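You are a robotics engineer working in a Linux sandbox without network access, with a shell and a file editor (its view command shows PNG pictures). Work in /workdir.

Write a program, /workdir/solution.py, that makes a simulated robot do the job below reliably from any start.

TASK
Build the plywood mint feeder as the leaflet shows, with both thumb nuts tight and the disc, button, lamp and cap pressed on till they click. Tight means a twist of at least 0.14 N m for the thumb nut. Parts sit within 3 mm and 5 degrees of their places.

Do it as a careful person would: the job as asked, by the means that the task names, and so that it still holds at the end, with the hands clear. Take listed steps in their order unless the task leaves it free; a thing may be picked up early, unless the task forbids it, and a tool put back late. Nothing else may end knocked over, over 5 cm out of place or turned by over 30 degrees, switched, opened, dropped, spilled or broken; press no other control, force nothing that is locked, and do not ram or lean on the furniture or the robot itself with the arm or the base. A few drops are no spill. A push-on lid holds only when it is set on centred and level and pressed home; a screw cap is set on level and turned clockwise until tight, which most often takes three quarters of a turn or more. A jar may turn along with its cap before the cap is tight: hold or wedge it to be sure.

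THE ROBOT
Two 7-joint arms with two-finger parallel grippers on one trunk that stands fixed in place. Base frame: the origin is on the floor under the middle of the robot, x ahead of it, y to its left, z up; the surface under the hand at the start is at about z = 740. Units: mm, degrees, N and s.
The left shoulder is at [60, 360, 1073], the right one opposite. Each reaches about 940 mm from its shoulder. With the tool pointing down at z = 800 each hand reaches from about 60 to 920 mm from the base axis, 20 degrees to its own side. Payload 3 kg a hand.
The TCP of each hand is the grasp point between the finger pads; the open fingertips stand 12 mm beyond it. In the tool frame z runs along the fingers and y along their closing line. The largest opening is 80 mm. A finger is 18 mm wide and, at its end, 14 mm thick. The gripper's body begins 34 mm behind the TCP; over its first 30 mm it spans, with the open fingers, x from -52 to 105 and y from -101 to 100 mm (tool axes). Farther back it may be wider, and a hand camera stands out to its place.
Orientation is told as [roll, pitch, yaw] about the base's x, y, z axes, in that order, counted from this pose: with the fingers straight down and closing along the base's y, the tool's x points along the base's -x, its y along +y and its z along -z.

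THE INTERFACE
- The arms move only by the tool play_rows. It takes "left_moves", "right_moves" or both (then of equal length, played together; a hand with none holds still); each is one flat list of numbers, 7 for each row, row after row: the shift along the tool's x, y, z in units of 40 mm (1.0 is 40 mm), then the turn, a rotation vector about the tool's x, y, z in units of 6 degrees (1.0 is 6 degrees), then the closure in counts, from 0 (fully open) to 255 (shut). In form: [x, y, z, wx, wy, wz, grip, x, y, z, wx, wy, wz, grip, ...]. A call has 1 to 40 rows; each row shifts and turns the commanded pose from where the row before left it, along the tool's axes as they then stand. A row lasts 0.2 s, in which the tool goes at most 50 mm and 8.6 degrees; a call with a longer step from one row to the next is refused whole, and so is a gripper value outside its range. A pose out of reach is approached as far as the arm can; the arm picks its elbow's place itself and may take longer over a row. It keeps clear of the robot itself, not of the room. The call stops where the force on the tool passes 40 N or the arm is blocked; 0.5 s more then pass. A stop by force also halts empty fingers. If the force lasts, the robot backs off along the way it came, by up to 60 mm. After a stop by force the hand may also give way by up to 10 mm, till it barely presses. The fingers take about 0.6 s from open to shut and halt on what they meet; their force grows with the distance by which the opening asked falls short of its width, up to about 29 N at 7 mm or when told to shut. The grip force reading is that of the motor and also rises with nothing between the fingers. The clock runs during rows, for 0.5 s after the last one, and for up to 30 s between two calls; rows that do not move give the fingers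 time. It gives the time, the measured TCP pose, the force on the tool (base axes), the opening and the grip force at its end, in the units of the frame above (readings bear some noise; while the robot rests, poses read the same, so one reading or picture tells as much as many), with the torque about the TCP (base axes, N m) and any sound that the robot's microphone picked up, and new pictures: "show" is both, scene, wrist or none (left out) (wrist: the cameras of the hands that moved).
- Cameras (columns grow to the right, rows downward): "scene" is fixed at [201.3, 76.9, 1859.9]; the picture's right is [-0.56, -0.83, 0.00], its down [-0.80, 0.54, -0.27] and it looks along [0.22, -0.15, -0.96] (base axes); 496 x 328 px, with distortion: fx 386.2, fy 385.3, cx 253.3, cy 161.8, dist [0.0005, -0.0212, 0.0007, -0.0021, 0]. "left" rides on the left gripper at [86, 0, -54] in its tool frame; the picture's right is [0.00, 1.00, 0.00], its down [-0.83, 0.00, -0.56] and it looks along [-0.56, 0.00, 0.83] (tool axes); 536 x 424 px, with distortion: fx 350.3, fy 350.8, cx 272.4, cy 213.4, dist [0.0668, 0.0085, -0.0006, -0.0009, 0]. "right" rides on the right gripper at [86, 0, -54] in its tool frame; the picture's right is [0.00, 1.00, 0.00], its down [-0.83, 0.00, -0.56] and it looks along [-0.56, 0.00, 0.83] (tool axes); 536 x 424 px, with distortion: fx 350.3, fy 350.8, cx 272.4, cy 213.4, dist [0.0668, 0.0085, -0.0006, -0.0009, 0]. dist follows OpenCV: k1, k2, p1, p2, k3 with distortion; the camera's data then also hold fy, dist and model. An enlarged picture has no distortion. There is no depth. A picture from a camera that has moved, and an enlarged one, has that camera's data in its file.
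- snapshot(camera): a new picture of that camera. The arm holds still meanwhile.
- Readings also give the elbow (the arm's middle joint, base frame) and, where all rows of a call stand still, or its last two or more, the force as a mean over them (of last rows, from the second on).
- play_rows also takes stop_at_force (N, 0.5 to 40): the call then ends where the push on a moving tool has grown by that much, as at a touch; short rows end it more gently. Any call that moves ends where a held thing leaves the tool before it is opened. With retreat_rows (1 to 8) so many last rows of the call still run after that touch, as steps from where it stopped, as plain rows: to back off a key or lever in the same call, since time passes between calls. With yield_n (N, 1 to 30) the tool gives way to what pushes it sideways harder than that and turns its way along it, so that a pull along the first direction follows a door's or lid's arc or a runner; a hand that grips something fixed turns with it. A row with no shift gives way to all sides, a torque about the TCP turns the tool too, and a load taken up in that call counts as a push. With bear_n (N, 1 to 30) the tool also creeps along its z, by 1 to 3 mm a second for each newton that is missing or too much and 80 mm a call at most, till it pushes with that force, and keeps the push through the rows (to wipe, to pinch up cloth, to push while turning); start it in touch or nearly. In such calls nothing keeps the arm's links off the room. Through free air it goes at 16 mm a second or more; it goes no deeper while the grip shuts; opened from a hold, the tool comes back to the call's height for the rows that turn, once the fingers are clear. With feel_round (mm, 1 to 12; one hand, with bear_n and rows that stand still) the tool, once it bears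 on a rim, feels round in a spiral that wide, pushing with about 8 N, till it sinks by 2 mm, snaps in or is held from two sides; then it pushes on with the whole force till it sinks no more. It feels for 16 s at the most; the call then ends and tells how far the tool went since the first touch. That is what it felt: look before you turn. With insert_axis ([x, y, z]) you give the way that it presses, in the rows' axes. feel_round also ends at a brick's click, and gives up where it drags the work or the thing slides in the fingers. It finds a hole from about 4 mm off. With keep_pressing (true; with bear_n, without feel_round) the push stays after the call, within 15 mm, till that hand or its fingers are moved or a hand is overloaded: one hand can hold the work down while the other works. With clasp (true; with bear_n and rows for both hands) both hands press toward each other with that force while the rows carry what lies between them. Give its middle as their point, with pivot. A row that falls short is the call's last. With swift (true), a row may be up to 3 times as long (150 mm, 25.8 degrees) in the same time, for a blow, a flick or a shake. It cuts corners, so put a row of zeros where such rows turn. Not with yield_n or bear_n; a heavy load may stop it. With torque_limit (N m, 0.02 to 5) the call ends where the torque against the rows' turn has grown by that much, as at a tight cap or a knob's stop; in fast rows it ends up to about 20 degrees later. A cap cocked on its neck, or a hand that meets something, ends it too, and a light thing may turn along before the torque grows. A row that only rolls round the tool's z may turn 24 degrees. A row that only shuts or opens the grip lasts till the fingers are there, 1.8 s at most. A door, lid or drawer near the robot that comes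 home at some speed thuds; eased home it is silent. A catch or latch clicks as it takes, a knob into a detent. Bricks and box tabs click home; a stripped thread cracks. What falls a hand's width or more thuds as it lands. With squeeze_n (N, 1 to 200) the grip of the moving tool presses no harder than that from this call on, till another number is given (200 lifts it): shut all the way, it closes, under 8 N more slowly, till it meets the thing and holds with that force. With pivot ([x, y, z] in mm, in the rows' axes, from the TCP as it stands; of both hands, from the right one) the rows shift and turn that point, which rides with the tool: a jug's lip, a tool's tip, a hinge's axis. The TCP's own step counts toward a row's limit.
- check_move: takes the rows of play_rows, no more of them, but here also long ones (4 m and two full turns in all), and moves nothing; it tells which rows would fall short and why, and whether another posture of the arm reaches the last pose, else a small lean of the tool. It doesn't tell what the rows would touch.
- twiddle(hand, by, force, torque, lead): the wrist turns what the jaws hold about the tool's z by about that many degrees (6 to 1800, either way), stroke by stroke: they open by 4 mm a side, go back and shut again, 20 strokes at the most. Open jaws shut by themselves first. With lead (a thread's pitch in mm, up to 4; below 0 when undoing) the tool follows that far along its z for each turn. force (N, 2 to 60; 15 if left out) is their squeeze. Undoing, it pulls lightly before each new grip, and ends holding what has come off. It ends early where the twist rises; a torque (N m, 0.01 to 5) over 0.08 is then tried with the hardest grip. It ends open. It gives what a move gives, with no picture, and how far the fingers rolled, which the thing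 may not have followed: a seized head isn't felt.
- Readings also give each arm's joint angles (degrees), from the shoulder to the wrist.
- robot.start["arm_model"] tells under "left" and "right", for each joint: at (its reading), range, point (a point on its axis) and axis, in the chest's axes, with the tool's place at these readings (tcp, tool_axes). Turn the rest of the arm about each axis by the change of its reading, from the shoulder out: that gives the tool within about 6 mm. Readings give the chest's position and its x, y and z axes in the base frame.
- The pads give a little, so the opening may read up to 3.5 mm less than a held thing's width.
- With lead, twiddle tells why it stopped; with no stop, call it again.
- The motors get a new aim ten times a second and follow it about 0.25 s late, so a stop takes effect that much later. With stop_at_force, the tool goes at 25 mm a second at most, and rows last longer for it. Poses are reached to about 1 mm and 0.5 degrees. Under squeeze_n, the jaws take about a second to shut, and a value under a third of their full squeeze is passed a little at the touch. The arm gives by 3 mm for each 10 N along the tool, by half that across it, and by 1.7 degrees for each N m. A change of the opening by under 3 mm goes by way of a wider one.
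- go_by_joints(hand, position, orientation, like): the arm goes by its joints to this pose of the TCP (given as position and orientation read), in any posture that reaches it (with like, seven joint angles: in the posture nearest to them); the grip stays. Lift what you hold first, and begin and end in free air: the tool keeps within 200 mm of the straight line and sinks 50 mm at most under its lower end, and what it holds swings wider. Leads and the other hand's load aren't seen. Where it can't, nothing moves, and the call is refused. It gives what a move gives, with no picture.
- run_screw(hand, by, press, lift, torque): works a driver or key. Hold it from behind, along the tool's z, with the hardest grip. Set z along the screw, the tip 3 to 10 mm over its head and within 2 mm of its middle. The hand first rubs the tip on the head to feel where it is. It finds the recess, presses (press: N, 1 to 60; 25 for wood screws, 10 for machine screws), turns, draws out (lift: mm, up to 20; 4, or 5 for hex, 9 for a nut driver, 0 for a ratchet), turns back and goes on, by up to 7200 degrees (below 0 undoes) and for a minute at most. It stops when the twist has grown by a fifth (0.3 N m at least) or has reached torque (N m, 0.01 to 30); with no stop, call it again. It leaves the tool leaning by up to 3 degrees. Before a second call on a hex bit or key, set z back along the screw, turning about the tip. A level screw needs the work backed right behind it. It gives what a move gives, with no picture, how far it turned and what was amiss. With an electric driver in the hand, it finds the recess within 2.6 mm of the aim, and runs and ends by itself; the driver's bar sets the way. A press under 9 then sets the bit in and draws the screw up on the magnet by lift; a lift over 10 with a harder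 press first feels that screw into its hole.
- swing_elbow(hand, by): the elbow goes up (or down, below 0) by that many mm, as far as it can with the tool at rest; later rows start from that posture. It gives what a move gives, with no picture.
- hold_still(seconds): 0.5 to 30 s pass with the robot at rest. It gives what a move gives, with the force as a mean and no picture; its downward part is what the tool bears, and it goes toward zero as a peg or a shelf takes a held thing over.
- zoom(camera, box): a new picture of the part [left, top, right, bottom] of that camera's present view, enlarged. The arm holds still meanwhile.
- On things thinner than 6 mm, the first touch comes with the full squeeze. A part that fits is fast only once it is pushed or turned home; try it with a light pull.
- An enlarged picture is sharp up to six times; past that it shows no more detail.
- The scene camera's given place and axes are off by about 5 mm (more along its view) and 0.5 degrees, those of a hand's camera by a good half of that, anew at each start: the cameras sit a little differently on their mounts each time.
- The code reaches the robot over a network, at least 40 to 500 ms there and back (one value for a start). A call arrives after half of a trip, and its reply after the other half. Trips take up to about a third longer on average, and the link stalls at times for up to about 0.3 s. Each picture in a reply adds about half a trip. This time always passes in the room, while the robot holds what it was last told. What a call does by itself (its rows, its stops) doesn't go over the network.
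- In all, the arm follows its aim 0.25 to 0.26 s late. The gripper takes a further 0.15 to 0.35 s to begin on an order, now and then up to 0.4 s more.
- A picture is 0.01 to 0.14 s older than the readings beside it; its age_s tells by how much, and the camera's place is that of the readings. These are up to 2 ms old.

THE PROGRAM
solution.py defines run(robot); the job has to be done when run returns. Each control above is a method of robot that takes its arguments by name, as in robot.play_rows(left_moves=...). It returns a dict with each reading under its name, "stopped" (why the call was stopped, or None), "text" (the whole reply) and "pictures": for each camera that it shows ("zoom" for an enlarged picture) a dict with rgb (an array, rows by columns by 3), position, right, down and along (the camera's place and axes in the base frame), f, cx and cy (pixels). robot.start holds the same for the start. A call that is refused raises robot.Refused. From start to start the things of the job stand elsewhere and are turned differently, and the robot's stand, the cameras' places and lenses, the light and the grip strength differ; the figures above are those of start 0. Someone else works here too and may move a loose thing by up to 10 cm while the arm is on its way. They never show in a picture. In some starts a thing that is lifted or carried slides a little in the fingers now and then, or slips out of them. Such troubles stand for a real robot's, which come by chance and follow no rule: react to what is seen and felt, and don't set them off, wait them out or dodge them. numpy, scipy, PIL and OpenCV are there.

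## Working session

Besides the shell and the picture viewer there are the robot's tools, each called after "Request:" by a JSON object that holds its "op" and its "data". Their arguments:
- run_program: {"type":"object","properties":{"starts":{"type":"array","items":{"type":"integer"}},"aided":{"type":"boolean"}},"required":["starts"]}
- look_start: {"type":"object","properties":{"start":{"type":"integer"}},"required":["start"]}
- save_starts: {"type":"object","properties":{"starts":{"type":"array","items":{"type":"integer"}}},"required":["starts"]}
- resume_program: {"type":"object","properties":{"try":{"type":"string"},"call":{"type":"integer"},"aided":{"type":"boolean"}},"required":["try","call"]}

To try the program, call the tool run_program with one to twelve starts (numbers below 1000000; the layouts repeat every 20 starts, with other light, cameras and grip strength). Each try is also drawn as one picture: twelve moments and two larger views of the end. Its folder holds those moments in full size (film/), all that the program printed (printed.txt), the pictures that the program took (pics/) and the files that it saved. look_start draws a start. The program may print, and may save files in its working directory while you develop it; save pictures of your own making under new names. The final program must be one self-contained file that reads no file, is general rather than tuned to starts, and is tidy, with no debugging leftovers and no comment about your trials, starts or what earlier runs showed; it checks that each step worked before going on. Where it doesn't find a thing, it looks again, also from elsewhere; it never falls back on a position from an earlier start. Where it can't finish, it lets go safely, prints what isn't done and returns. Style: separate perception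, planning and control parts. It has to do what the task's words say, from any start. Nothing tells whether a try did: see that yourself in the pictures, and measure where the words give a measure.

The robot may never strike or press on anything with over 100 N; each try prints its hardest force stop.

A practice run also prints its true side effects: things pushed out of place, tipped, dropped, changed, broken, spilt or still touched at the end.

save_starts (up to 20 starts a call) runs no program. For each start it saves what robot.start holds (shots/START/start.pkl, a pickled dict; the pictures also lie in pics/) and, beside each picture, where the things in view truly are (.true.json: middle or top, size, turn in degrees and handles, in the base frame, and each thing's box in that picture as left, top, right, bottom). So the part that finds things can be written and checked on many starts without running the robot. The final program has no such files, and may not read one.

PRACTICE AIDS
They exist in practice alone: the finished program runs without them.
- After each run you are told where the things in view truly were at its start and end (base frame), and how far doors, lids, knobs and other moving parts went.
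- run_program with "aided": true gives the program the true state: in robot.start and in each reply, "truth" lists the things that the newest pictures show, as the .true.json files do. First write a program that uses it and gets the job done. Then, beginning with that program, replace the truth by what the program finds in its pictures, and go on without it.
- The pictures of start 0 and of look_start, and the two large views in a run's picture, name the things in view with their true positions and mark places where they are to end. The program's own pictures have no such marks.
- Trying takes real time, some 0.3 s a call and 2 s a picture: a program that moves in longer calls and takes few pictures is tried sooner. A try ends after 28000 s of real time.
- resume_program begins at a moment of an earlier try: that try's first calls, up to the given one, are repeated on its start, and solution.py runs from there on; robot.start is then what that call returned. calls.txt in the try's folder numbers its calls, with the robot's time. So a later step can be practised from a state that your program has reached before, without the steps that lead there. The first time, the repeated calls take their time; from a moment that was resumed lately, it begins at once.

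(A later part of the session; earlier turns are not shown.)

```bash
cd /workdir && cat src/h_task.py
```

```text
# ======================================================================================
# The job
# ======================================================================================

TABLE_ABOUT = 740.0
# Stations round a point: the share of the wrist's turn, the camera's distance and the hand's lean.
CALIBRATING = (0.1, 300, 20), (0.4, 220, 5), (0.65, 300, 10), (0.9, 220, 20)
LOCATING = (0.15, 230, 10), (0.5, 230, 20), (0.85, 230, 10)


class Failure(Exception):
    """The job cannot be taken any further."""


class Builder:
    """Takes the steps of the leaflet, and takes up afresh any that goes wrong.

    It keeps in mind the transfers that were spoilt by a mishap, the nuts that are on but still slack,
    the parts that will stay within reach as the feeder grows, and whether it has just found no way on.
    """

    def __init__(self, robot):
        readings = dict(robot.start)
        self.hands = {side: Hand(robot, side, readings) for side in SIGN}
        self.scene = None
        self.spoilt = []
        self.slack = set()
        self.within_reach = set()
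        self.puzzled = False

    # Getting about

    @property
    def table(self):
        return self.scene.table.height if self.scene else TABLE_ABOUT

    def roof(self):
        if not self.scene:
            return Roof([], self.table)
        things = self.scene.without(*(hand.load.part for hand in self.hands.values() if hand.load))
        loose = [part for part in self.scene.loose() if part in things and not (part.kind in RACKED and part.upright)]
        return Roof(things, self.table, None if self.scene.missing() else loose)

    def park(self, *hands):
        for hand in hands:
            if SIGN[hand.side] * hand.tool[1, 3] < 600 or hand.tool[2, 3] < self.table + 250:
                hand.fly(parking(hand.side, self.table), self.roof())

    def give_way_to(self, hand):
        self.park(*(other for other in self.hands.values() if other is not hand))

    def fly(self, hand, goal, gap=80.0):
        self.give_way_to(hand)
        hand.fly(goal, self.roof(), gap)

    # Looking

    def sweep(self, close=False):
        hands = list(self.hands.values())
        return [view for goals in sweep_poses(self.table, close) for view in look_together(hands, goals, self.roof())]

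    def best_viewpoint(self, point, distance, hands):
        def effort(choice):
            hand, tool = choice
            return norm(untwist(inv(hand.tool) @ tool) * [1, 1, 1, 5, 5, 5]) + 600 * posture(tool, hand.side)[2]

        roof = self.roof()
        choices = [(hand, tool) for hand in hands
                   for tool in viewpoints(point, distance, hand.side, hand.camera.mount, roof)]
        return min(choices, key=effort, default=(None, None))

    def closer(self, point, distance=230, hand=None):
        """A view of a point from above, in a list that is empty if no hand can give one."""
        hand, tool = self.best_viewpoint(point, distance, [hand] if hand else self.hands.values())
        if not hand:
            return []
        self.fly(hand, tool)
        return [hand.look()]

    def views_round(self, point, hand, stations):
        """Views of a point, each from a share of the wrist's turn, from a distance and with a lean."""
        views = []
        for share, distance, lean in stations:
            tools = viewpoints(point, distance, hand.side, hand.camera.mount, self.roof(), lean)
            if tools:
                share = 1 - share if hand.side == "left" else share
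                self.fly(hand, tools[int(share * len(tools))])
                views.append(hand.look())
        return views

    def get_bearings(self):
        """Surveys the table, calibrates the cameras on the base and the deck, and finds all the parts."""
        views = self.sweep()
        for hand in self.hands.values():
            balance(hand.camera, [view for view in views if view.camera is hand.camera])
        self.scene = Scene(Table(views, self.table))
        self.scene.sketch(views)
        base = self.scene.fitted("base")
        if not base:
            raise Failure("the base is not to be seen")
        close = [view for hand in self.hands.values() for view in self.views_round(base.middle, hand, CALIBRATING)]
        calibrate([(thing, view) for thing in (base, *self.scene.of("deck")) for view in views + close
                   if view.inside(view.project(thing.middle), 40)], self.scene.things)
        leaflets = self.scene.of("leaflet")
        self.scene = Scene(Table(views, base.T[2, 3]))
        for leaflet in leaflets:
            fit(leaflet, views, [], (4, 4, 0, 0, 0, 1.5))
            self.scene.things.append(leaflet)
        self.scene.take_stock(views + close[1::4], self.closer)
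        if self.scene.missing():
            self.park(*self.hands.values())
            self.scene.take_stock(views + self.sweep(close=True), self.closer)
        if not self.scene.fitted("base"):
            raise Failure("the base is not to be seen")

    def survey(self, kind):
        """Looks over the whole table again, from nearer by if a part of this kind stays missing."""
        for close in (False, True):
            if kind in self.scene.missing():
                self.find_feeder()
                self.park(*self.hands.values())
                self.scene.take_stock(self.sweep(close), self.closer)

    def find_feeder(self, hand=None):
        """Looks for the feeder from ever farther off."""
        for distance in (330, 430):
            if self.scene.seek_feeder(self.closer(self.scene.reference.middle, distance, hand)):
                return
        raise Failure("the feeder is not to be seen")

    def seek(self, part, near):
        """Looks for a part that has fallen or been moved: near a point, over its seat and all over the table."""
        scene = self.scene
        self.within_reach.discard(part)
        wide = self.closer(near, 400)
        places = scene.glimpse(part, wide, near) + [Thing(part.kind, T).middle for T in scene.over_seat(part)[:1]]
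        if any(self.look_round(part, place) for place in places):
            return
        others = scene.of(part.kind)
        scene.things.remove(part)
        self.survey(part.kind)
        for found in set(scene.of(part.kind)) - set(others):
            self.look_round(found, found.middle)
        if part.kind in scene.missing():
            wide += self.closer(scene.reference.middle, 330)
            if any(self.look_round(part, place, LENIENT) for place in scene.oddities(part, wide, near)):
                scene.things.append(part)

    def look_round(self, part, point, leniency=0.0):
        """Finds how a part lies near a point, from three sides; tells whether it is there."""
        hand, _ = self.best_viewpoint(point, 230, self.hands.values())
        views = self.views_round(point, hand, LOCATING) if hand else []
        for view in views[:1]:
            self.scene.sight_feeder(view, 0.7)
        return len(views) > 1 and self.scene.locate(part, views, point, leniency)

    # Handling

    def can_follow(self, way, handing_over=False):
        hand = self.hands[way.side]
        if way.before and not self.can_follow(way.before, True):
            return False
        self.park(*(self.hands.values() if way.before or handing_over else ()))
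        self.give_way_to(hand)
        return hand.can_follow(rehearsal(hand.aim, way, self.roof(), handing_over))

    def feasible(self, ways):
        """The best of some transfers that the arms can follow; those like earlier mishaps come last."""
        for _ in range(8 if ways else 0):
            way = min(ways[:400], key=lambda way: way.cost + 4 * sum(map(way.resembles, self.spoilt)))
            if self.can_follow(way):
                return way
            self.spoilt += [way, way.before] if way.before else [way]
        return None

    def take(self, way):
        """Checks a part's place from above and picks it up; returns the hand that holds it."""
        hand, part = self.hands[way.side], way.part
        if way.before:
            return self.hand_over(self.take(way.before), hand, way)
        self.spoilt.append(way)
        self.fly(hand, shifted(way.taken, HOVER * UP), way.gap)
        self.spoilt.pop()
        if not self.scene.sight(part, hand.look(), 110):
            self.seek(part, part.middle)
            raise Setback(f"the {part.kind} is not where it was")
        off = untwist(inv(way.taken) @ part.T @ way.grip.T)
        if norm(off[:3]) > 4 or norm(off[3:]) > 6:
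            raise Setback(f"the {part.kind} does not lie as it was first seen")
        self.spoilt.append(way)
        self.puzzled = False
        try:
            hand.grasp(part, way.grip, self.table)
        except Obstruction:
            self.scene.mark_bumps(hand.tool, hand.width)
            raise
        return hand

    def hand_over(self, giver, taker, way):
        self.spoilt.append(way)
        self.hover(giver, giver.load.origin, 0)
        self.fly(giver, way.before.goal @ inv(giver.load.T))
        taker.fly(way.taken @ pose(z=-APART), self.roof(), way.gap)
        taker.take_over(giver, way.grip)
        return taker

    def hover(self, hand, goal, entry, doubtful=False):
        """Holds the load above a goal and measures how it sits in the hand."""
        load = hand.load
        self.fly(hand, shifted(goal @ inv(load.T), max(55, entry + 20) * UP))
        view = hand.look(apply(hand.tool, load.cloud))
        if self.scene.sight_held(load.part, view, doubtful) < PLAUSIBLE:
            raise Setback(f"the {load.part.kind} does not show in the hand as it should")
        load.T = inv(view.tool) @ load.part.T

    def set_down(self, hand, goal):
        part = hand.load.part
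        self.hover(hand, goal, 0)
        hand.insert(goal, 12, (6,))
        hand.release()
        part.T = goal

    def relocate(self, way):
        self.set_down(self.take(way), way.goal)
        way.part.T = pose(*way.goal[:2, 3], self.table, yaw_of(way.goal))
        self.spoilt.remove(way)

    def seat(self, hand, step, turn):
        """Puts the load in its place on the feeder."""
        scene = self.scene
        for attempt in range(4):
            self.hover(hand, scene.goal(step, turn), step.entry, attempt > 0)
            if not scene.sight_feeder(hand.look(), SURE):
                self.find_feeder(hand)
                self.hover(hand, scene.goal(step, turn), step.entry)
                scene.sight_feeder(hand.look(), PLAUSIBLE)
            thread = THREAD * (step.end == "screw")
            goal = shifted(scene.goal(step, turn), thread * UP)
            if hand.insert(goal, step.entry - thread, step.pushes, step.end == "click", step.ledge):
                return
            hand.rise(step.entry + 5, stop_at_force=12)
            if step.kind == "brace" and not scene.fitted("brace"):
                self.check_walls(hand)
        raise Setback(f"the {step.kind} does not go home")

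    def check_walls(self, hand):
        """Takes up a wall afresh that a brace has drawn out of the base."""
        view = hand.look()
        for wall in self.scene.of("wall"):
            if not self.in_place(wall, view):
                self.let_go(hand)
                self.confirm(wall, hand)
                raise Setback("the walls had to be looked at")

    def confirm(self, part, hand):
        """Takes a closer look at a part that has been fitted, and looks for it if it is not in its place."""
        if not any(self.in_place(part, view) for view in self.closer(part.middle, 200, hand)):
            del self.scene.seats[part]
            self.seek(part, part.middle)
            raise Setback(f"the {part.kind} does not show in its place")

    def assemble(self, way, step):
        """Takes a part, fits it, lets it go and checks that it shows in its place."""
        scene, part = self.scene, way.part
        turn = yaw_of(inv(scene.goal(step)) @ way.goal)
        hand = self.take(way)
        self.seat(hand, step, turn)
        part.T = scene.goal(step, turn)
        scene.seats[part] = step.seat @ pose(yaw=turn)
        if step.end == "screw":
            self.slack.add(part)
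            if hand.screw(part.T):
                self.slack.remove(part)
        hand.release()
        if not self.in_place(part, hand.look()):
            if step.end == "rest":
                self.confirm(part, hand)
            elif not any(self.in_place(part, view) for view in self.closer(part.middle, 200, hand)):
                print(f"The {part.kind} went home by sound and touch, but does not show clearly in its place.")
        self.spoilt.clear()
        scene.forget_bumps()

    def in_place(self, part, view):
        self.scene.sight_feeder(view, SURE)
        return self.scene.sight_fitted(part, view)

    def let_go(self, hand):
        """Frees a hand: a loose part goes back to where it came from, or else down onto what is below."""
        load = hand.load
        if hand.holding and load.part not in self.scene.seats:
            try:
                return self.set_down(hand, load.origin)
            except Setback:
                with contextlib.suppress(Setback):
                    if hand.holding:
                        hand.rise(self.table - hand.tool[2, 3], stop_at_force=4)
        fallen = load and not (hand.holding and load.part in self.scene.seats)
        if load or hand.closure:
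            hand.load = load if hand.holding else None
            hand.release()
        if fallen:
            self.scene.seats.pop(load.part, None)
            back = load.origin[:3, 3] - hand.tool[:3, 3]
            near = hand.tool[:3, 3] + unit(back) * min(norm(back) / 2, 110)
            self.seek(load.part, np.r_[near[:2], self.table + 20])

    # Choosing what to do

    def look_ahead(self, step):
        """Moves any part that the growing feeder would put out of the hand's reach."""
        for later in {later.kind: later for later in STEPS[STEPS.index(step) + 1:]}.values():
            for part in set(self.scene.loose(later.kind)) - self.within_reach:
                room = room_later(self.scene, part, later)
                ways = relocations(self.scene, part, later, self.scene.things) if room < AMPLE else []
                way = self.feasible([way for way in ways if way.room > room + 0.5])
                if way:
                    self.relocate(way)
                if room >= AMPLE:
                    self.within_reach.add(part)

    def make_way(self, parts, step):
        """Stands a part up, or moves what is in its way, or moves it to where another grip is possible.

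        If none of these can be done, it takes one more look at the part before it gives up.
        """
        scene = self.scene
        for part in parts:
            standing_up = not part.upright and relocations(scene, part, step, scene.things)
            others = [] if standing_up else blockers(scene, part, step)
            for moved in (*others, part):
                due = step if moved is part else next(later for later in STEPS if later.kind == moved.kind)
                way = self.feasible(relocations(scene, moved, due, scene.things))
                if way:
                    return self.relocate(way)
            way = not part.upright and self.feasible(shiftings(scene, part, step))
            if way:
                self.set_down(self.take(way), way.goal)
                return self.seek(part, part.middle)
        if self.puzzled:
            raise Failure(f"no grip brings the {step.kind} to its place")
        for part in parts:
            self.seek(part, part.middle)
        self.puzzled = True

    def attempt(self, step):
        """Takes one step, or one move towards it."""
        scene = self.scene
        self.look_ahead(step)
        if not scene.loose(step.kind):
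            self.survey(step.kind)
        parts = scene.loose(step.kind)
        if not parts:
            raise Failure(f"the {step.kind} is not to be found")
        ways = [way for part in parts for way in seatings(scene, part, step, scene.things)]
        way = self.feasible(sorted(ways, key=lambda way: way.cost))
        if way:
            self.assemble(way, step)
        elif scene.of("bump"):
            scene.forget_bumps()
        else:
            self.make_way(parts, step)

    def build(self):
        """Goes on with the step that is due till none is left."""
        attempts, troubled = collections.Counter(), False
        while step := self.scene.due:
            attempts[step] += 1
            if attempts[step] > 12:
                raise Failure(f"the {step.kind} could not be fitted")
            try:
                for hand in self.hands.values() if troubled else ():
                    self.let_go(hand)
                troubled = False
                self.attempt(self.scene.due)
            except Setback as setback:
                print(f"Taking up the {step.kind} again: {setback}.")
                troubled = True

    def withdraw(self):
        """Frees both hands and takes them clear."""
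        for hand in self.hands.values():
            try:
                self.let_go(hand)
                self.park(hand)
            except (Setback, Failure) as trouble:
                print(f"While withdrawing: {trouble}.")


def run(robot):
    builder = Builder(robot)
    try:
        builder.get_bearings()
        builder.build()
        print("The feeder is put together, but a thumb nut is not tight." if builder.slack else "The feeder is built.")
    except (Failure, Setback, robot.Refused) as trouble:
        left = builder.scene.steps_left() if builder.scene else STEPS
        print(f"Stopped: {trouble}.  Not done: {', '.join(step.kind for step in left)}.")
    builder.withdraw()
```

```bash
cd /workdir && cat src/f_planning.py
```

```text
# ======================================================================================
# Planning: reach, clearance and ways through the air
# ======================================================================================

SIGN = {"left": 1, "right": -1}
HOVER = 60.0
TABLE_GAP = 1.0
AMPLE = 2.5
# How far apart the hands keep before and after one takes a part from the other.
APART = 90.0
# How far the middle of the forearm, and that of its bulge, keep from things.
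BULGE = 70.0
# The sine of the steepest slope that the fingers' closing line may have when they pick a part up.
ASKEW = 0.4


def shoulder(side):
    return np.array([60.0, 360.0 * SIGN[side], 1073.0])


def heading(T, side):
    """The hand's turn about the vertical, counted so that it stays within the wrist's range, and its lean."""
    _, _, z, w = Rotation.from_matrix((T @ DOWN)[:3, :3]).as_quat()
    yaw = np.degrees(2 * np.arctan2(z, w))
    x, y, _ = T[:3, 3] - 207 * T[:3, 2] - shoulder(side)
    middle = np.degrees(np.arctan2(y, x)) - 45 * SIGN[side]
    return np.r_[middle + wrap(yaw - middle), untwist(pose(yaw=-yaw) @ T @ DOWN)[3:5]]


def line(start, goal, side, step=45.0, bent=False):
    """Poses, one for each row, on the way between two poses: straight, or bent round the shoulder."""
    a, b = (np.r_[T[:3, 3], heading(T, side)] for T in (start, goal))
    centre = complex(*shoulder(side)[:2])
    first, last = (complex(*v[:2]) - centre for v in (a, b))
    length = norm((b - a)[:3])
    if bent:
        length = np.hypot(abs(np.log(last / first)) * max(abs(first), abs(last)), b[2] - a[2])
    n = max(length / step, (abs(b[3] - a[3]) + norm((b - a)[4:])) / 8)
    shares = np.r_[0.4, np.ones(max(0, int(np.ceil(n - 0.8)))), 0.4] if n > 0.4 else np.ones(1)
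    shares = np.cumsum(shares) / shares.sum()
    between = a + np.outer(shares, b - a)
    if bent:
        curve = centre + first * (last / first) ** shares
        between[:, :2] = np.c_[curve.real, curve.imag]
    return [pose(*v[:4]) @ twist([0, 0, 0, v[4], v[5], 0]) @ DOWN for v in between]


def posture(T, side):
    """Wrist and forearm of an arm with its elbow up, and its strain: 0 at ease, over 1 out of reach."""
    flange = T[:3, 3] - 207 * T[:3, 2] - shoulder(side)
    back = unit(-flange * [1, 1, 0])
    for _ in range(3):
        back = unit(back - (back @ T[:3, 2]) * T[:3, 2])
        wrist = flange + 88 * back
        span = np.clip(norm(wrist), 100, 718)
        out = unit(wrist)
        along = (span ** 2 + 326.6 ** 2 - 392.7 ** 2) / (2 * span)
        elbow = along * out + np.sqrt(max(326.6 ** 2 - along ** 2, 0)) * unit(UP - out[2] * out)
        straight = unit(wrist - elbow)
        ahead = unit(out * [1, 1, 0])
        forearm = 0.978 * straight - 0.21 * unit(ahead - (ahead @ straight) * straight)
        back = -forearm
    back = unit(wrist - flange)
    bend = np.degrees(np.arccos(np.clip(forearm @ T[:3, 2], -1, 1))) * np.sign(0.05 - back @ ahead)
    roll = SIGN[side] * np.degrees(np.arctan2(back @ T[:3, 1], back @ T[:3, 0]))
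    strain = max(0, (260 - norm(wrist)) / 42, (norm(wrist) - 660) / 45, (10 - bend) / 35, (bend - 140) / 25,
                 (abs(wrap(roll + 45)) - 125) / 27)
    return wrist + shoulder(side), forearm, strain


def bulge(T, side):
    """The middle of the bulge on the inner side of the forearm's end, if the elbow follows the hand's lean."""
    flange = T[:3, 3] - 207 * T[:3, 2]
    inward = SIGN[side] * np.cross(flange - shoulder(side), UP)
    axis = unit(inward - (inward @ T[:3, 2]) * T[:3, 2])
    return flange + 88 * SIGN[side] * np.cross(T[:3, 2], axis) + 85 * axis


def hand_boxes(width, gap=0):
    """Boxes (x, y and the front z in the tool's frame) that enclose the hand, each going back for ever.

    With a gap, they enclose the fingers on their whole way from that opening to the width.
    """
    inner, outer = width / 2, max(width, gap) / 2
    fingers = [(-9, 9, inner, outer + 14, 12), (-10, 10, inner, outer + 20, -4), (-11, 11, inner, outer + 26, -14)]
    body = [(-21, 21, -101, 101, -34), (-52, 0, -18, 18, -43), (70, 106, -14, 14, -46), (0, 106, -14, 14, -70),
            (-46, 46, -46, 46, -90), (-88, 88, -88, 88, -115)]
    return np.array(fingers + [(a, b, -d, -c, z) for a, b, c, d, z in fingers] + body, np.float32)


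def clearance(tool, boxes, points, far, rising=False):
    """The least distance, as far as it matters, between the points and the boxes on a tool that may rise from there."""
    to_tool = np.float32(inv(tool))
    x, y, z = to_tool[:3, :3] @ np.float32(points).T + to_tool[:3, 3:]
    slopes = np.float32(rising * tool[2, :2] / tool[2, 2] if rising else (0, 0))

    def beside(value, slope, low, high, front):
        passing = value + slope * np.maximum(front - z, 0)
        share = 1 / np.hypot(1, slope)
        if slope > 0:
            return np.maximum((low - passing) * share, value - high)
        return np.maximum(low - value, (passing - high) * share)

    half = np.where(z < far - 43, np.float32(106), np.float32(21))
    near = (z < 12 + far) & (beside(x, slopes[0], -half, half, 12) < far) & (beside(y, slopes[1], -101, 101, 12) < far)
    x, y, z = x[near], y[near], z[near]
    x0, x1, y0, y1, front = boxes.T[..., None]
    outside = beside(x, slopes[0], x0, x1, front), beside(y, slopes[1], y0, y1, front), z - front
    return float(np.sqrt(sum(np.maximum(d, 0) ** 2 for d in outside).min(initial=far ** 2)))


def lowest(tool, boxes):
    x, y, z = tool[2, :3]
    return tool[2, 3] + ((boxes[:, :2] * x).min(1) + (boxes[:, 2:4] * y).min(1) + boxes[:, 4] * z).min()


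def hand_cloud():
    boxes = [*hand_boxes(80), *hand_boxes(0)[:3], (-70, 70, -70, 70, -170), (-70, 70, -70, 70, -230)]
    return np.array([(x, y, z) for x0, x1, y0, y1, z in boxes
                     for x in np.linspace(x0, x1, int((x1 - x0) / 25) + 2)
                     for y in np.linspace(y0, y1, int((y1 - y0) / 25) + 2)])


HAND_CLOUD = hand_cloud()


@functools.lru_cache(None)
def hand_surface(width, gap):
    """Points close together on the faces of the hand's boxes."""
    faces = []
    for x0, x1, y0, y1, front in hand_boxes(width, gap):
        back, step = (front - 22, 3.0) if front > -20 else (front - 70, 8.0)
        faces.append(Solid(box(x1 - x0, y1 - y0, (x0 + x1) / 2, (y0 + y1) / 2), back, front, "hand").cloud(step))
    return np.vstack(faces)


class Roof:
    """The heights above which a hand travels.

    An empty hand keeps clear of unknown things of the kit's size as well.  Once all the loose things are known,
    a load is carried lower, with a wide berth round each of them.
    """

    CELL = 10.0
    SIZE = (200, 260)

    def __init__(self, things, table, loose=None):
        self.known = self.relief(things, table, 2)
        self.high = np.maximum(self.known, table + 90) + 20
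        self.low = self.high if loose is None else np.maximum(self.known, self.relief(loose, table + 15, 6)) + 20

    def cells(self, points):
        return tuple(np.clip(np.int32((points[:, :2] + [500, 1300]) / self.CELL), 0, np.array(self.SIZE) - 1).T)

    def relief(self, things, floor, berth):
        """For each cell, the top of the highest of these things within a berth of so many cells."""
        tops = np.full(self.SIZE, floor, np.float32)
        for thing in things:
            np.maximum.at(tops, self.cells(thing.cloud), thing.cloud[:, 2])
        return cv2.dilate(tops, np.ones((2 * berth + 1, 2 * berth + 1)))

    def lift(self, tool, load=()):
        """By how much a hand with these points of a load would have to rise to be clear."""
        points = apply(tool, np.vstack([HAND_CLOUD, *load]))
        return ((self.low if load else self.high)[self.cells(points)] - points[:, 2]).max()

    def forearm_lift(self, tool, side):
        """By how much the end of the forearm would have to rise to be clear."""
        points = bulge(tool, side) + list(itertools.product((-45, 0, 45), (-45, 0, 45), [-BULGE]))
        return (self.known[self.cells(points)] - points[:, 2]).max()

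    def skims(self, tool, load=()):
        """Whether a hand with these points of a load is close to a known thing."""
        points = apply(tool, np.vstack([HAND_CLOUD, *load]))
        return (self.known[self.cells(points)] + 5 > points[:, 2]).any()

    def flight(self, start, goal, side, load=()):
        """Poses, one for each row, on a way up, round the shoulder above everything, and down."""
        if norm((goal - start)[:2, 3]) < 10 and norm(untwist(inv(start) @ goal)[3:]) < 6:
            return line(start, goal, side)
        across = [start, *line(start, goal, side, 35 if load else 45, bent=True)]
        straight = np.array([T[2, 3] for T in across])
        needed = straight + [max(self.lift(T, load), self.forearm_lift(T, side)) for T in across]
        heights = np.maximum(straight, needed.max())
        if load:
            needed[[0, -1]] = np.maximum(needed, straight)[[0, -1]]
            rows = np.arange(len(across))
            slopes = needed - 30 * np.maximum(abs(rows - rows[:, None]) - 1, 0)
            heights = np.maximum(slopes.max(1), straight.min())
        across = [shifted(T, rise * UP) for T, rise in zip(across, heights - straight)]
        return line(start, across[0], side) + across[1:] + line(across[-1], goal, side)


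def parking(side, table):
    return pose(340, 640 * SIGN[side], table + 310) @ DOWN


def camera_stand(x, y, z, pitch):
    """The tool's pose that puts its camera at a place."""
    tool = pose(pitch=pitch) @ DOWN
    return shifted(tool, np.array([x, y, z]) - apply(tool, MOUNT))


def sweep_poses(table, close):
    """Pairs of poses from which the two hands see the whole table between them."""
    rows = [(600, 410, 20), (370, 410, 34)] if not close else [(560, 300, 10), (470, 300, 30), (340, 300, 34)]
    across = np.linspace(90, 470, 4 if close else 3)
    return [{"left": camera_stand(x, y, table + z, pitch), "right": camera_stand(x, y - 560, table + z, pitch)}
            for k, (x, z, pitch) in enumerate(rows) for y in across[::(-1) ** k]]


def viewpoints(point, distance, side, mount, roof, lean=20):
    """Poses, in the order of the wrist's turn, from which a hand looks at a point."""
    found = []
    for yaw in range(0, 360, 20):
        tool = pose(yaw=yaw, pitch=lean) @ DOWN
        camera = tool @ mount
        tool = shifted(tool, point - apply(camera, (0, 0, distance)))
        tool = shifted(tool, -camera[:3, 2] * max(0, roof.lift(tool)))
        if posture(tool, side)[2] < 0.5 and roof.lift(tool) < 10:
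            found.append(tool)
    return sorted(found, key=lambda tool: heading(tool, side)[0])


class Surroundings:
    """What the hand must not touch: the table and some things on it."""

    def __init__(self, things, table):
        self.table = table
        self.points = np.vstack([np.zeros((0, 3))] + [thing.cloud for thing in things])
        self.points = self.everything = np.float32(self.points[self.points[:, 2] > table + 1])

    def near(self, point):
        """The same, but with the hand's points cut down to those it could meet when it works at this point."""
        part = copy.copy(self)
        radius = norm(self.points[:, :2] - point[:2], axis=1)
        height = self.points[:, 2] - self.table
        part.points = self.points[radius < np.minimum(160 + 1.5 * height, 330)]
        return part

    def room(self, tool, width, gap):
        """The clearance of a hand that comes straight down to a pose and shuts there; 0 if too near the table."""
        boxes = hand_boxes(width, gap)
        if min(lowest(tool, boxes[:6]) - TABLE_GAP, lowest(tool, boxes[6:]) - 4) < self.table:
            return 0.0
        return clearance(tool, boxes, self.points, 8.0, rising=True)

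    def reach_cost(self, tool, side):
        """The price of an arm's way down to a pose; endless if it cannot, or if its forearm would touch."""
        wrist, forearm, strain = posture(tool, side)
        if strain <= 1:
            strain = max(strain, *(posture(shifted(tool, height * UP), side)[2] for height in (HOVER, 2 * HOVER)))
        end = bulge(tool, side)
        if strain > 1 or end[2] < self.table + BULGE:
            return np.inf
        high = self.everything[self.everything[:, 2] > min(wrist[2], end[2]) - BULGE]
        beside = wrist + np.clip((high - wrist) @ forearm, -300, 0)[:, None] * forearm
        if any((norm(high - middle, axis=1) < BULGE).any() for middle in (beside, end)):
            return np.inf
        return 2 * strain + max(0, -SIGN[side] * tool[1, 3] - 100) / 100


# ======================================================================================
# Planning: grips and transfers
# ======================================================================================

class Grip:
    """A way to hold a part: the tool's pose in the part's frame, and the width between the pads.

    For some openings of the fingers, gaps tells how much room they have beside the part.
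    """

    def __init__(self, shape, T, width, depth, cost):
        self.T, self.width, self.depth, self.cost = T, width, depth, cost
        self.gaps = {}
        if clearance(T, hand_boxes(width + 1), shape, 1.0) > 0.2:
            beside = shape[apply(inv(T), shape)[:, 2] < 12]
            self.gaps = {gap: clearance(T, hand_boxes(gap)[[0, 3]], beside, 8.0)
                         for gap in np.minimum(width + np.array([5, 8, 12]), 80)}


ANY_WAY = range(0, 180, 15)
# For each part: the middle of the grip, the headings of the closing line, the width and a price.
HOLDS = {
    "dish": [((0, 0, 13), ANY_WAY, 51.8, 0)],
    "battery": [*[((0, 1.5 + y, 13), [0], 26, abs(y) / 12) for y in (-12, 0, 12)], ((0, 0, 12), [90], 48, 3)],
    "board": [((0, 0, 6.5), [90], 44.6, 0), ((-1, 0, 1.5), [0], 70, 2), ((-28, 0, 10.5), [0], 15.8, 5),
              ((-28, 0, 7), [90], 11.8, 4)],
    "wall": [((0, 0, 63), [0], 6, 0), ((0, -32, 78), [0], 6, 1), ((0, 32, 78), [0], 6, 1)],
    "brace": [((x, 0, 22), [90], 6, abs(x) / 30) for x in (-25, 0, 25)],
    "plate": [*[((x, 0, 4.8), [90], 42.2, abs(x) / 30) for x in (-25, 0, 25)],
              *[((x, 0, 4.8), [0], 41.5, 2) for x in (-41.25, 41.25)]],
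    "servo": [((0, 0, 34.5), [90], 19.6, 0), ((0, 0, 28), [0], 53, 3)],
    "deck": [((x, y, 30), [np.degrees(np.arctan2(y, x)) + turn], 4.7, abs(turn) / 20)
             for x, y in STUDS for turn in (-20, 0, 20)],
    "button": [((0, 0, 28), ANY_WAY, 15.8, 0), ((0, 0, 19.5), [0], 19.6, 3)],
    "lamp": [((0, 0, 26), ANY_WAY, 15.8, 0), ((0, 0, 19.5), [0], 19.6, 3)],
    "disc": [((0, 0, 13), ANY_WAY, 21.9, 0)],
    "spacer": [((0, 0, 18), ANY_WAY, 12.9, 0)],
    "bridge": [*[((0, y, 4.8), [0], 40.1, abs(y) / 30) for y in (-25, 0, 25)],
               *[((0, y, 4.8), [90], 58, 1.5) for y in (-40, 40)]],
    "nut": [((0, 0, 9), ANY_WAY, 19.6, 0)],
    "tube": [((0, 0, 68), ANY_WAY, 27.9, 0)],
    "cap": [((0, 0, 7), ANY_WAY, 33.9, 0)],
}
# The same for a fallen part that one hand picks up for the other.  Without a heading, the closing line is its z.
< truncated lines 309-316 >
..."brace": [*[((x, 0, 15), [None], 30, abs(x) / 40) for x in (-35, -20, 20, 35)],
              *[((x, 0, 10), [90], 6, 0) for x in (-35, 35)]],
    "plate": [((x, 0, 3), headings, width, 0) for x in (-35, 35) for headings, width in (([90], 42.2), ([None], 6))],
    "servo": [((0, 0, 8), [90], 19.6, 0), ((0, 0, 8), [0], 39.2, 1)],
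    "button": [((0, 0, 4), ANY_WAY, 15.6, 0), ((0, 0, 15.6), [None], 31.2, 6)],
    "lamp": [((0, 0, 4), ANY_WAY, 15.6, 0), ((0, 0, 16), [None], 32, 6)],
    "spacer": [((0, 0, 1.5), ANY_WAY, 12.9, 0), ((0, 0, 12.5), [None], 25, 6)],
    "bridge": [((0, y, 3), headings, width, 0) for y in (-40, 40) for headings, width in (([0], 40.1), ([None], 6))],
    "nut": [((0, 0, 1.4), ANY_WAY, 12, 0), ((0, 0, 7), [None], 14, 6)],
    "tube": [((0, 0, z), ANY_WAY, 27.9, 0) for z in (9, 42)],
    "cap": [((0, 0, 4), ANY_WAY, 33.9, 0), ((0, 0, 6), [None], 11.9, 6)],
}
# Sets of ways to come at a part: the lean of the fingers, and how far aside from their middle they hold it.
STRAIGHT = ((0, 0),)
SLANTED = tuple(itertools.product((-30, -15, 15, 30), [0]))
GLANCING = tuple(itertools.product((-40, -30, -20, -10, 0, 10, 20, 30, 40), (-5.5, 5.5)))
STEEP = tuple(itertools.product((-65, -60, -55, -50, -45, 45, 50, 55, 60, 65), (-4, 0, 4)))


def usable(grips):
    return sorted((grip for grip in grips if grip.gaps), key=lambda grip: grip.cost)


@functools.lru_cache(None)
def grips(kind, manners):
    """The grips of these manners on a part that leave the fingers clear of it.

    On flat sides, slanted fingers may also hold with their lower corners alone.
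    """
    shape = Thing(kind, np.eye(4)).shape
    found = []
    for middle, headings, width, price in HOLDS[kind]:
        turns = [turn + side for turn in (headings[:1] if manners == STEEP else headings) for side in (90, 270)]
        for turn, (tilt, aside) in itertools.product(turns, manners):
            corner = [8.5 + 7 * np.tan(np.radians(abs(tilt)))] if manners == SLANTED and kind in FLAT_SIDED else []
            for depth in (3, 6, 8.5, *corner):
                T = pose(*middle, turn, tilt) @ DOWN @ pose(aside, 0, -depth)
                cost = price + min(abs(tilt), 30) / 8 + (depth - 3 + abs(aside)) / 10 + (depth > 8.5)
                found.append(Grip(shape, T, width, depth, cost))
    return usable(found)


def pinches(part):
    """The grips from above on a fallen part, whichever way it lies."""
    found, down = [], -part.T[2, :3]
    for middle, headings, width, price in PINCHES.get(part.kind, ()):
        for heading, sign in itertools.product(headings, (1, -1)):
            closing = sign * (UP if heading is None else pose(yaw=heading)[:3, 0])
            along = unit(down - (down @ closing) * closing)
            for lean, depth in itertools.product((0, -20, 20), (6, 8.5, 10.2)) if abs(down @ closing) < ASKEW else ():
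                T = frame(middle, np.c_[np.cross(closing, along), closing, along]) @ pose(pitch=lean) @ pose(z=-depth)
                found.append(Grip(part.shape, T, width, depth, price + abs(lean) / 10 + depth / 10))
    return usable(found)


class Transfer:
    """A plan: one hand takes a part by a grip, with its fingers so wide open, and brings it to a goal.

    It takes the part from where it lies, or out of the other hand at the end of a transfer that comes before.
    """

    def __init__(self, part, side, grip, gap, room, cost, goal=None, before=None):
        self.part, self.side, self.grip, self.gap = part, side, grip, gap
        self.room, self.cost, self.goal, self.before = room, cost, goal, before
        self.taken = (before.goal if before else part.T) @ grip.T

    def to(self, goal, cost=0.0):
        return Transfer(self.part, self.side, self.grip, self.gap, self.room, self.cost + cost, goal)

    def resembles(self, other):
        """At how many of its two ends this plan holds the hand much as another does."""
        ends = (self.taken, other.taken), (self.goal @ self.grip.T, other.goal @ other.grip.T)
        own = sum(norm(untwist(inv(a) @ b)) < 25 for a, b in ends) * (self.side == other.side)
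        return own + (self.before.resembles(other) if self.before else 0)


def room_cost(room):
    return 4 / room if room >= 1 else np.inf


def takings(part, choice, around):
    """The ways to take a part where it is by a choice of grips, as transfers without a goal."""
    near = around.near(part.middle)
    for grip in choice:
        tool = part.T @ grip.T
        if abs(tool[2, 1]) > ASKEW or tool[2, 2] > -0.4 or near.room(tool, grip.width, min(grip.gaps)) < 1:
            continue
        rooms = {gap: near.room(tool, grip.width, gap) for gap in grip.gaps}
        cost, gap = min((room_cost(room) + room_cost(grip.gaps[gap]) / 2, gap) for gap, room in rooms.items())
        for side in SIGN:
            total = grip.cost + cost + 10 * abs(tool[2, 1]) + near.reach_cost(tool, side)
            if total < np.inf:
                yield Transfer(part, side, grip, gap, rooms[gap], total)


def transfers(ways, goals, around):
    """The ways of taking a part that also bring it to one of the goals, the best first."""
    near = around.near(goals[0][:3, 3])
    found, known = [], {}
    for way, goal in itertools.product(ways, goals):
        tool, width = goal @ way.grip.T, way.grip.width
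        key = way.side, width, *np.round(tool[:3].ravel(), 1)
        if key not in known:
            known[key] = near.reach_cost(tool, way.side)
            known[key] += known[key] < np.inf and room_cost(near.room(tool, width, width + 6))
        if known[key] < np.inf:
            found.append(way.to(goal, known[key] + tilt_of(goal) / 4))
    return sorted(found, key=lambda transfer: transfer.cost)


def meetings(first, second, roof, table):
    """The best few poses of a part in the air at which two hands can both hold it, each with its price."""
    tools = {way.side: way.grip.T for way in (first, second)}
    across = unit(tools["right"][:3, 2] - tools["left"][:3, 2])
    ahead = unit(np.cross(across, [0.3, 0.5, 0.8]))
    between = inv(frame(first.grip.T[:3, 3], np.c_[ahead, across, np.cross(ahead, across)]))
    found = []
    for x, yaw, roll, pitch in itertools.product((420, 520), (-25, 0, 25), (-20, 0, 20), range(0, 360, 20)):
        T = pose(x, 0, table + 280, yaw, 0, roll) @ pose(pitch=pitch) @ between
        hands = {side: T @ tool for side, tool in tools.items()}
        if all(hand[2, 2] < 0.1 for hand in hands.values()):
            strain = max(posture(hand @ pose(z=-back), side)[2] for side, hand in hands.items() for back in (0, APART))
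            if strain < 1 and all(roof.lift(hand) < 0 for hand in hands.values()):
                lean = sum(hand[2, 2] + 1 for hand in hands.values())
                found.append((2 * strain + (abs(yaw) + abs(roll)) / 50 + lean, T))
    return sorted(found, key=lambda meeting: meeting[0])[:2]


def relays(part, goals, things, table):
    """The transfers in which one hand picks up a fallen part and the other takes it over to one of the goals."""
    around = Surroundings(things, table)
    firsts = sorted(takings(part, pinches(part), around), key=lambda way: way.cost)[:40]
    offered = [Transfer(part, side, grip, gap, AMPLE, grip.cost + room_cost(grip.gaps[gap]) / 2)
               for grip in grips(part.kind, STRAIGHT) + grips(part.kind, SLANTED)
               for gap in [sorted(grip.gaps)[len(grip.gaps) // 2]]
               for side in SIGN if any(way.side != side for way in firsts)]
    seconds = {}
    for way in transfers(offered, goals, around):
        seconds.setdefault((way.side, way.grip), way)
    found, roof = [], Roof(things, table)
    for first in firsts:
        cloud = apply(first.grip.T, hand_surface(first.grip.width, first.grip.width + 8))
        pairs = []
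        for second in [way for way in seconds.values() if way.side != first.side][:60]:
            room = clearance(second.grip.T, hand_boxes(second.grip.width, second.gap), cloud, 12.0)
            pairs += [(first.cost + second.cost + 20 / room, second)] if room > 2 else []
        for cost, second in sorted(pairs, key=lambda pair: pair[0])[:2] if len(found) < 80 else ():
            for price, T in meetings(first, second, roof, table):
                found.append(Transfer(part, second.side, second.grip, second.gap, first.room, cost + price,
                                      second.goal, first.to(T)))
    return sorted(found, key=lambda way: way.cost)


def rehearsal(tool, way, roof, handing_over=False):
    """A few poses along the whole of a transfer, for the arm to check."""
    path = []
    for goal, in_the_air in (way.taken, way.before), (way.goal @ way.grip.T, handing_over):
        clear = goal @ pose(z=-APART) if in_the_air else shifted(goal, HOVER * UP)
        flight = roof.flight(tool, clear, way.side)
        path += [flight[k] for k in np.unique(np.linspace(0, len(flight) - 1, 14).astype(int))] + [goal, clear]
        tool = clear
    return path


def seatings(scene, part, step, things):
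    """The transfers that bring a part to its seat among these things."""
    others = [thing for thing in things if thing is not part]
    around = Surroundings(others, scene.table.height)
    goals = [scene.goal(step, turn) for turn in step.turns]
    found = []
    for manners in (STRAIGHT, SLANTED)[:1 if step.end == "screw" else 2] if tilt_of(part.T) < 50 else ():
        if not found or found[0].cost > 5:
            found += transfers(takings(part, grips(part.kind, manners), around), goals, around)
            found.sort(key=lambda way: way.cost)
    if not found and not part.upright and part.kind in RACKED:
        return relays(part, goals, others, scene.table.height)
    return found


def feeder_before(scene, step):
    """The fixtures and the feeder as they will stand when a step is due."""
    built = [Thing(earlier.kind, scene.goal(earlier)) for earlier in STEPS[:STEPS.index(step)]]
    return [*scene.without(*scene.loose(), *scene.seats), scene.fitted("base"), *built]


def any_takings(part, around):
    """The ways to take a part by ever more awkward grips, till one of them has ample room."""
    room = 0.0
    for manners in (STRAIGHT, SLANTED, GLANCING) * int(tilt_of(part.T) < 50) + (STEEP,) * (not part.upright):
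        for way in takings(part, grips(part.kind, manners), around) if room < AMPLE else ():
            room = max(room, way.room)
            yield way


def room_later(scene, part, step):
    """How much room the hand will have to take a part when its step is due, as far as it matters."""
    room = 0.0
    for way in any_takings(part, Surroundings(feeder_before(scene, step), scene.table.height)):
        room = max(room, way.room)
        if room >= AMPLE:
            break
    return room


def free_spots(scene, part, sides):
    """Places on the bare table in reach of one of these hands and well away from everything, the nearest first."""
    table = scene.table
    cells, space = table.cells[::6, ::6].reshape(-1, 3), table.space[::6, ::6].ravel()
    size = norm(np.ptp(part.shape, axis=0)[:2]) / 2
    cells = cells[(space > size + 15) & table.holds(cells, size + 30)]
    apart = cKDTree(np.vstack([thing.cloud[:, :2] for thing in scene.without(part)])).query(cells[:, :2])[0] - size
    cost = norm(cells - part.middle, axis=1) - 4 * np.minimum(apart, 80)
    usable = (apart > 25) & (norm((cells - scene.reference.T[:3, 3])[:, :2], axis=1) > 220)
    usable &= np.any([abs(norm((cells - shoulder(side))[:, :2], axis=1) - 500) < 160 for side in sides], axis=0)
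    spots = []
    for cell in cells[usable][cost[usable].argsort()]:
        if all(norm(cell - spot) > 70 for spot in spots):
            spots.append(cell)
    return spots[:10]


def relocations(scene, part, step, things):
    """The transfers that stand a part upright on a free spot, from where it can be fitted when its step is due."""
    others = [thing for thing in things if thing is not part]
    around = Surroundings(others, scene.table.height)
    then = others if part.kind == scene.due.kind else feeder_before(scene, step)
    ways = sorted(any_takings(part, around), key=lambda way: way.cost)[:30]
    leans = [(0, 0)] if part.upright else itertools.product(range(-14, 15, 7), (0, 3))
    rests_on = [pose(z=drop - apply(pose(roll=lean), part.shape)[:, 2].min(), roll=lean) for lean, drop in leans]
    direct = free_spots(scene, part, SIGN) if ways else []
    relayed = [] if part.upright else [spot for side in SIGN for spot in free_spots(scene, part, [side])[:2]]
    for k, spot in enumerate(direct + relayed if part.kind not in RACKED else ()):
        goals = [pose(*spot, yaw) for yaw in range(0, 360, 30)]
        if k < len(direct):
            found = transfers(ways, [goal @ rest for goal in goals for rest in rests_on], around)
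        else:
            found = relays(part, goals, others, scene.table.height)
        for way in found:
            way.cost += (way.goal[2, 3] - spot[2]) / 3
        for yaw in list({round(yaw_of(way.goal)): 0 for way in found})[:1 if part.kind in ROUND else 6]:
            if seatings(scene, Thing(part.kind, pose(*spot, yaw)), step, then):
                return [way for way in found if part.kind in ROUND or round(yaw_of(way.goal)) == yaw]
    return []


def next_moves(scene, part, step, things):
    """The transfers that bring a part to its seat, or that stand it up if it needs that first."""
    return (seatings if part.upright or part.kind in RACKED else relocations)(scene, part, step, things)


def shiftings(scene, part, step):
    """The transfers that lay a fallen part down as it is, but on a free spot from where it can be taken further."""
    others = scene.without(part)
    around = Surroundings(others, scene.table.height)
    ways = sorted(takings(part, pinches(part), around), key=lambda way: way.cost)[:30]
    rest = shifted(part.T, -np.r_[part.middle[:2], part.cloud[:, 2].min()])
    for spot, yaw in itertools.product(free_spots(scene, part, SIGN)[:4] if ways else (), range(0, 360, 90)):
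        goal = pose(*spot, yaw) @ rest
        found = transfers(ways, [goal], around)
        if found and next_moves(scene, Thing(part.kind, goal), step, others):
            return found
    return []


def blockers(scene, part, step):
    """The fewest loose parts that have to go for a part to be brought to its seat, or stood up."""
    def free(*gone):
        return next_moves(scene, part, step, scene.without(*gone))

    def distance(other):
        return min(norm(other.cloud - point, axis=1).min() for point in (part.middle, scene.goal(step)[:3, 3]))

    near = sorted((other for other in scene.loose() if other is not part and other.kind not in RACKED
                   and distance(other) < 160), key=distance)
    if not near or not free(*near):
        return []
    for other in near[::-1]:
        if free(*(each for each in near if each is not other)):
            near.remove(other)
    return near
```

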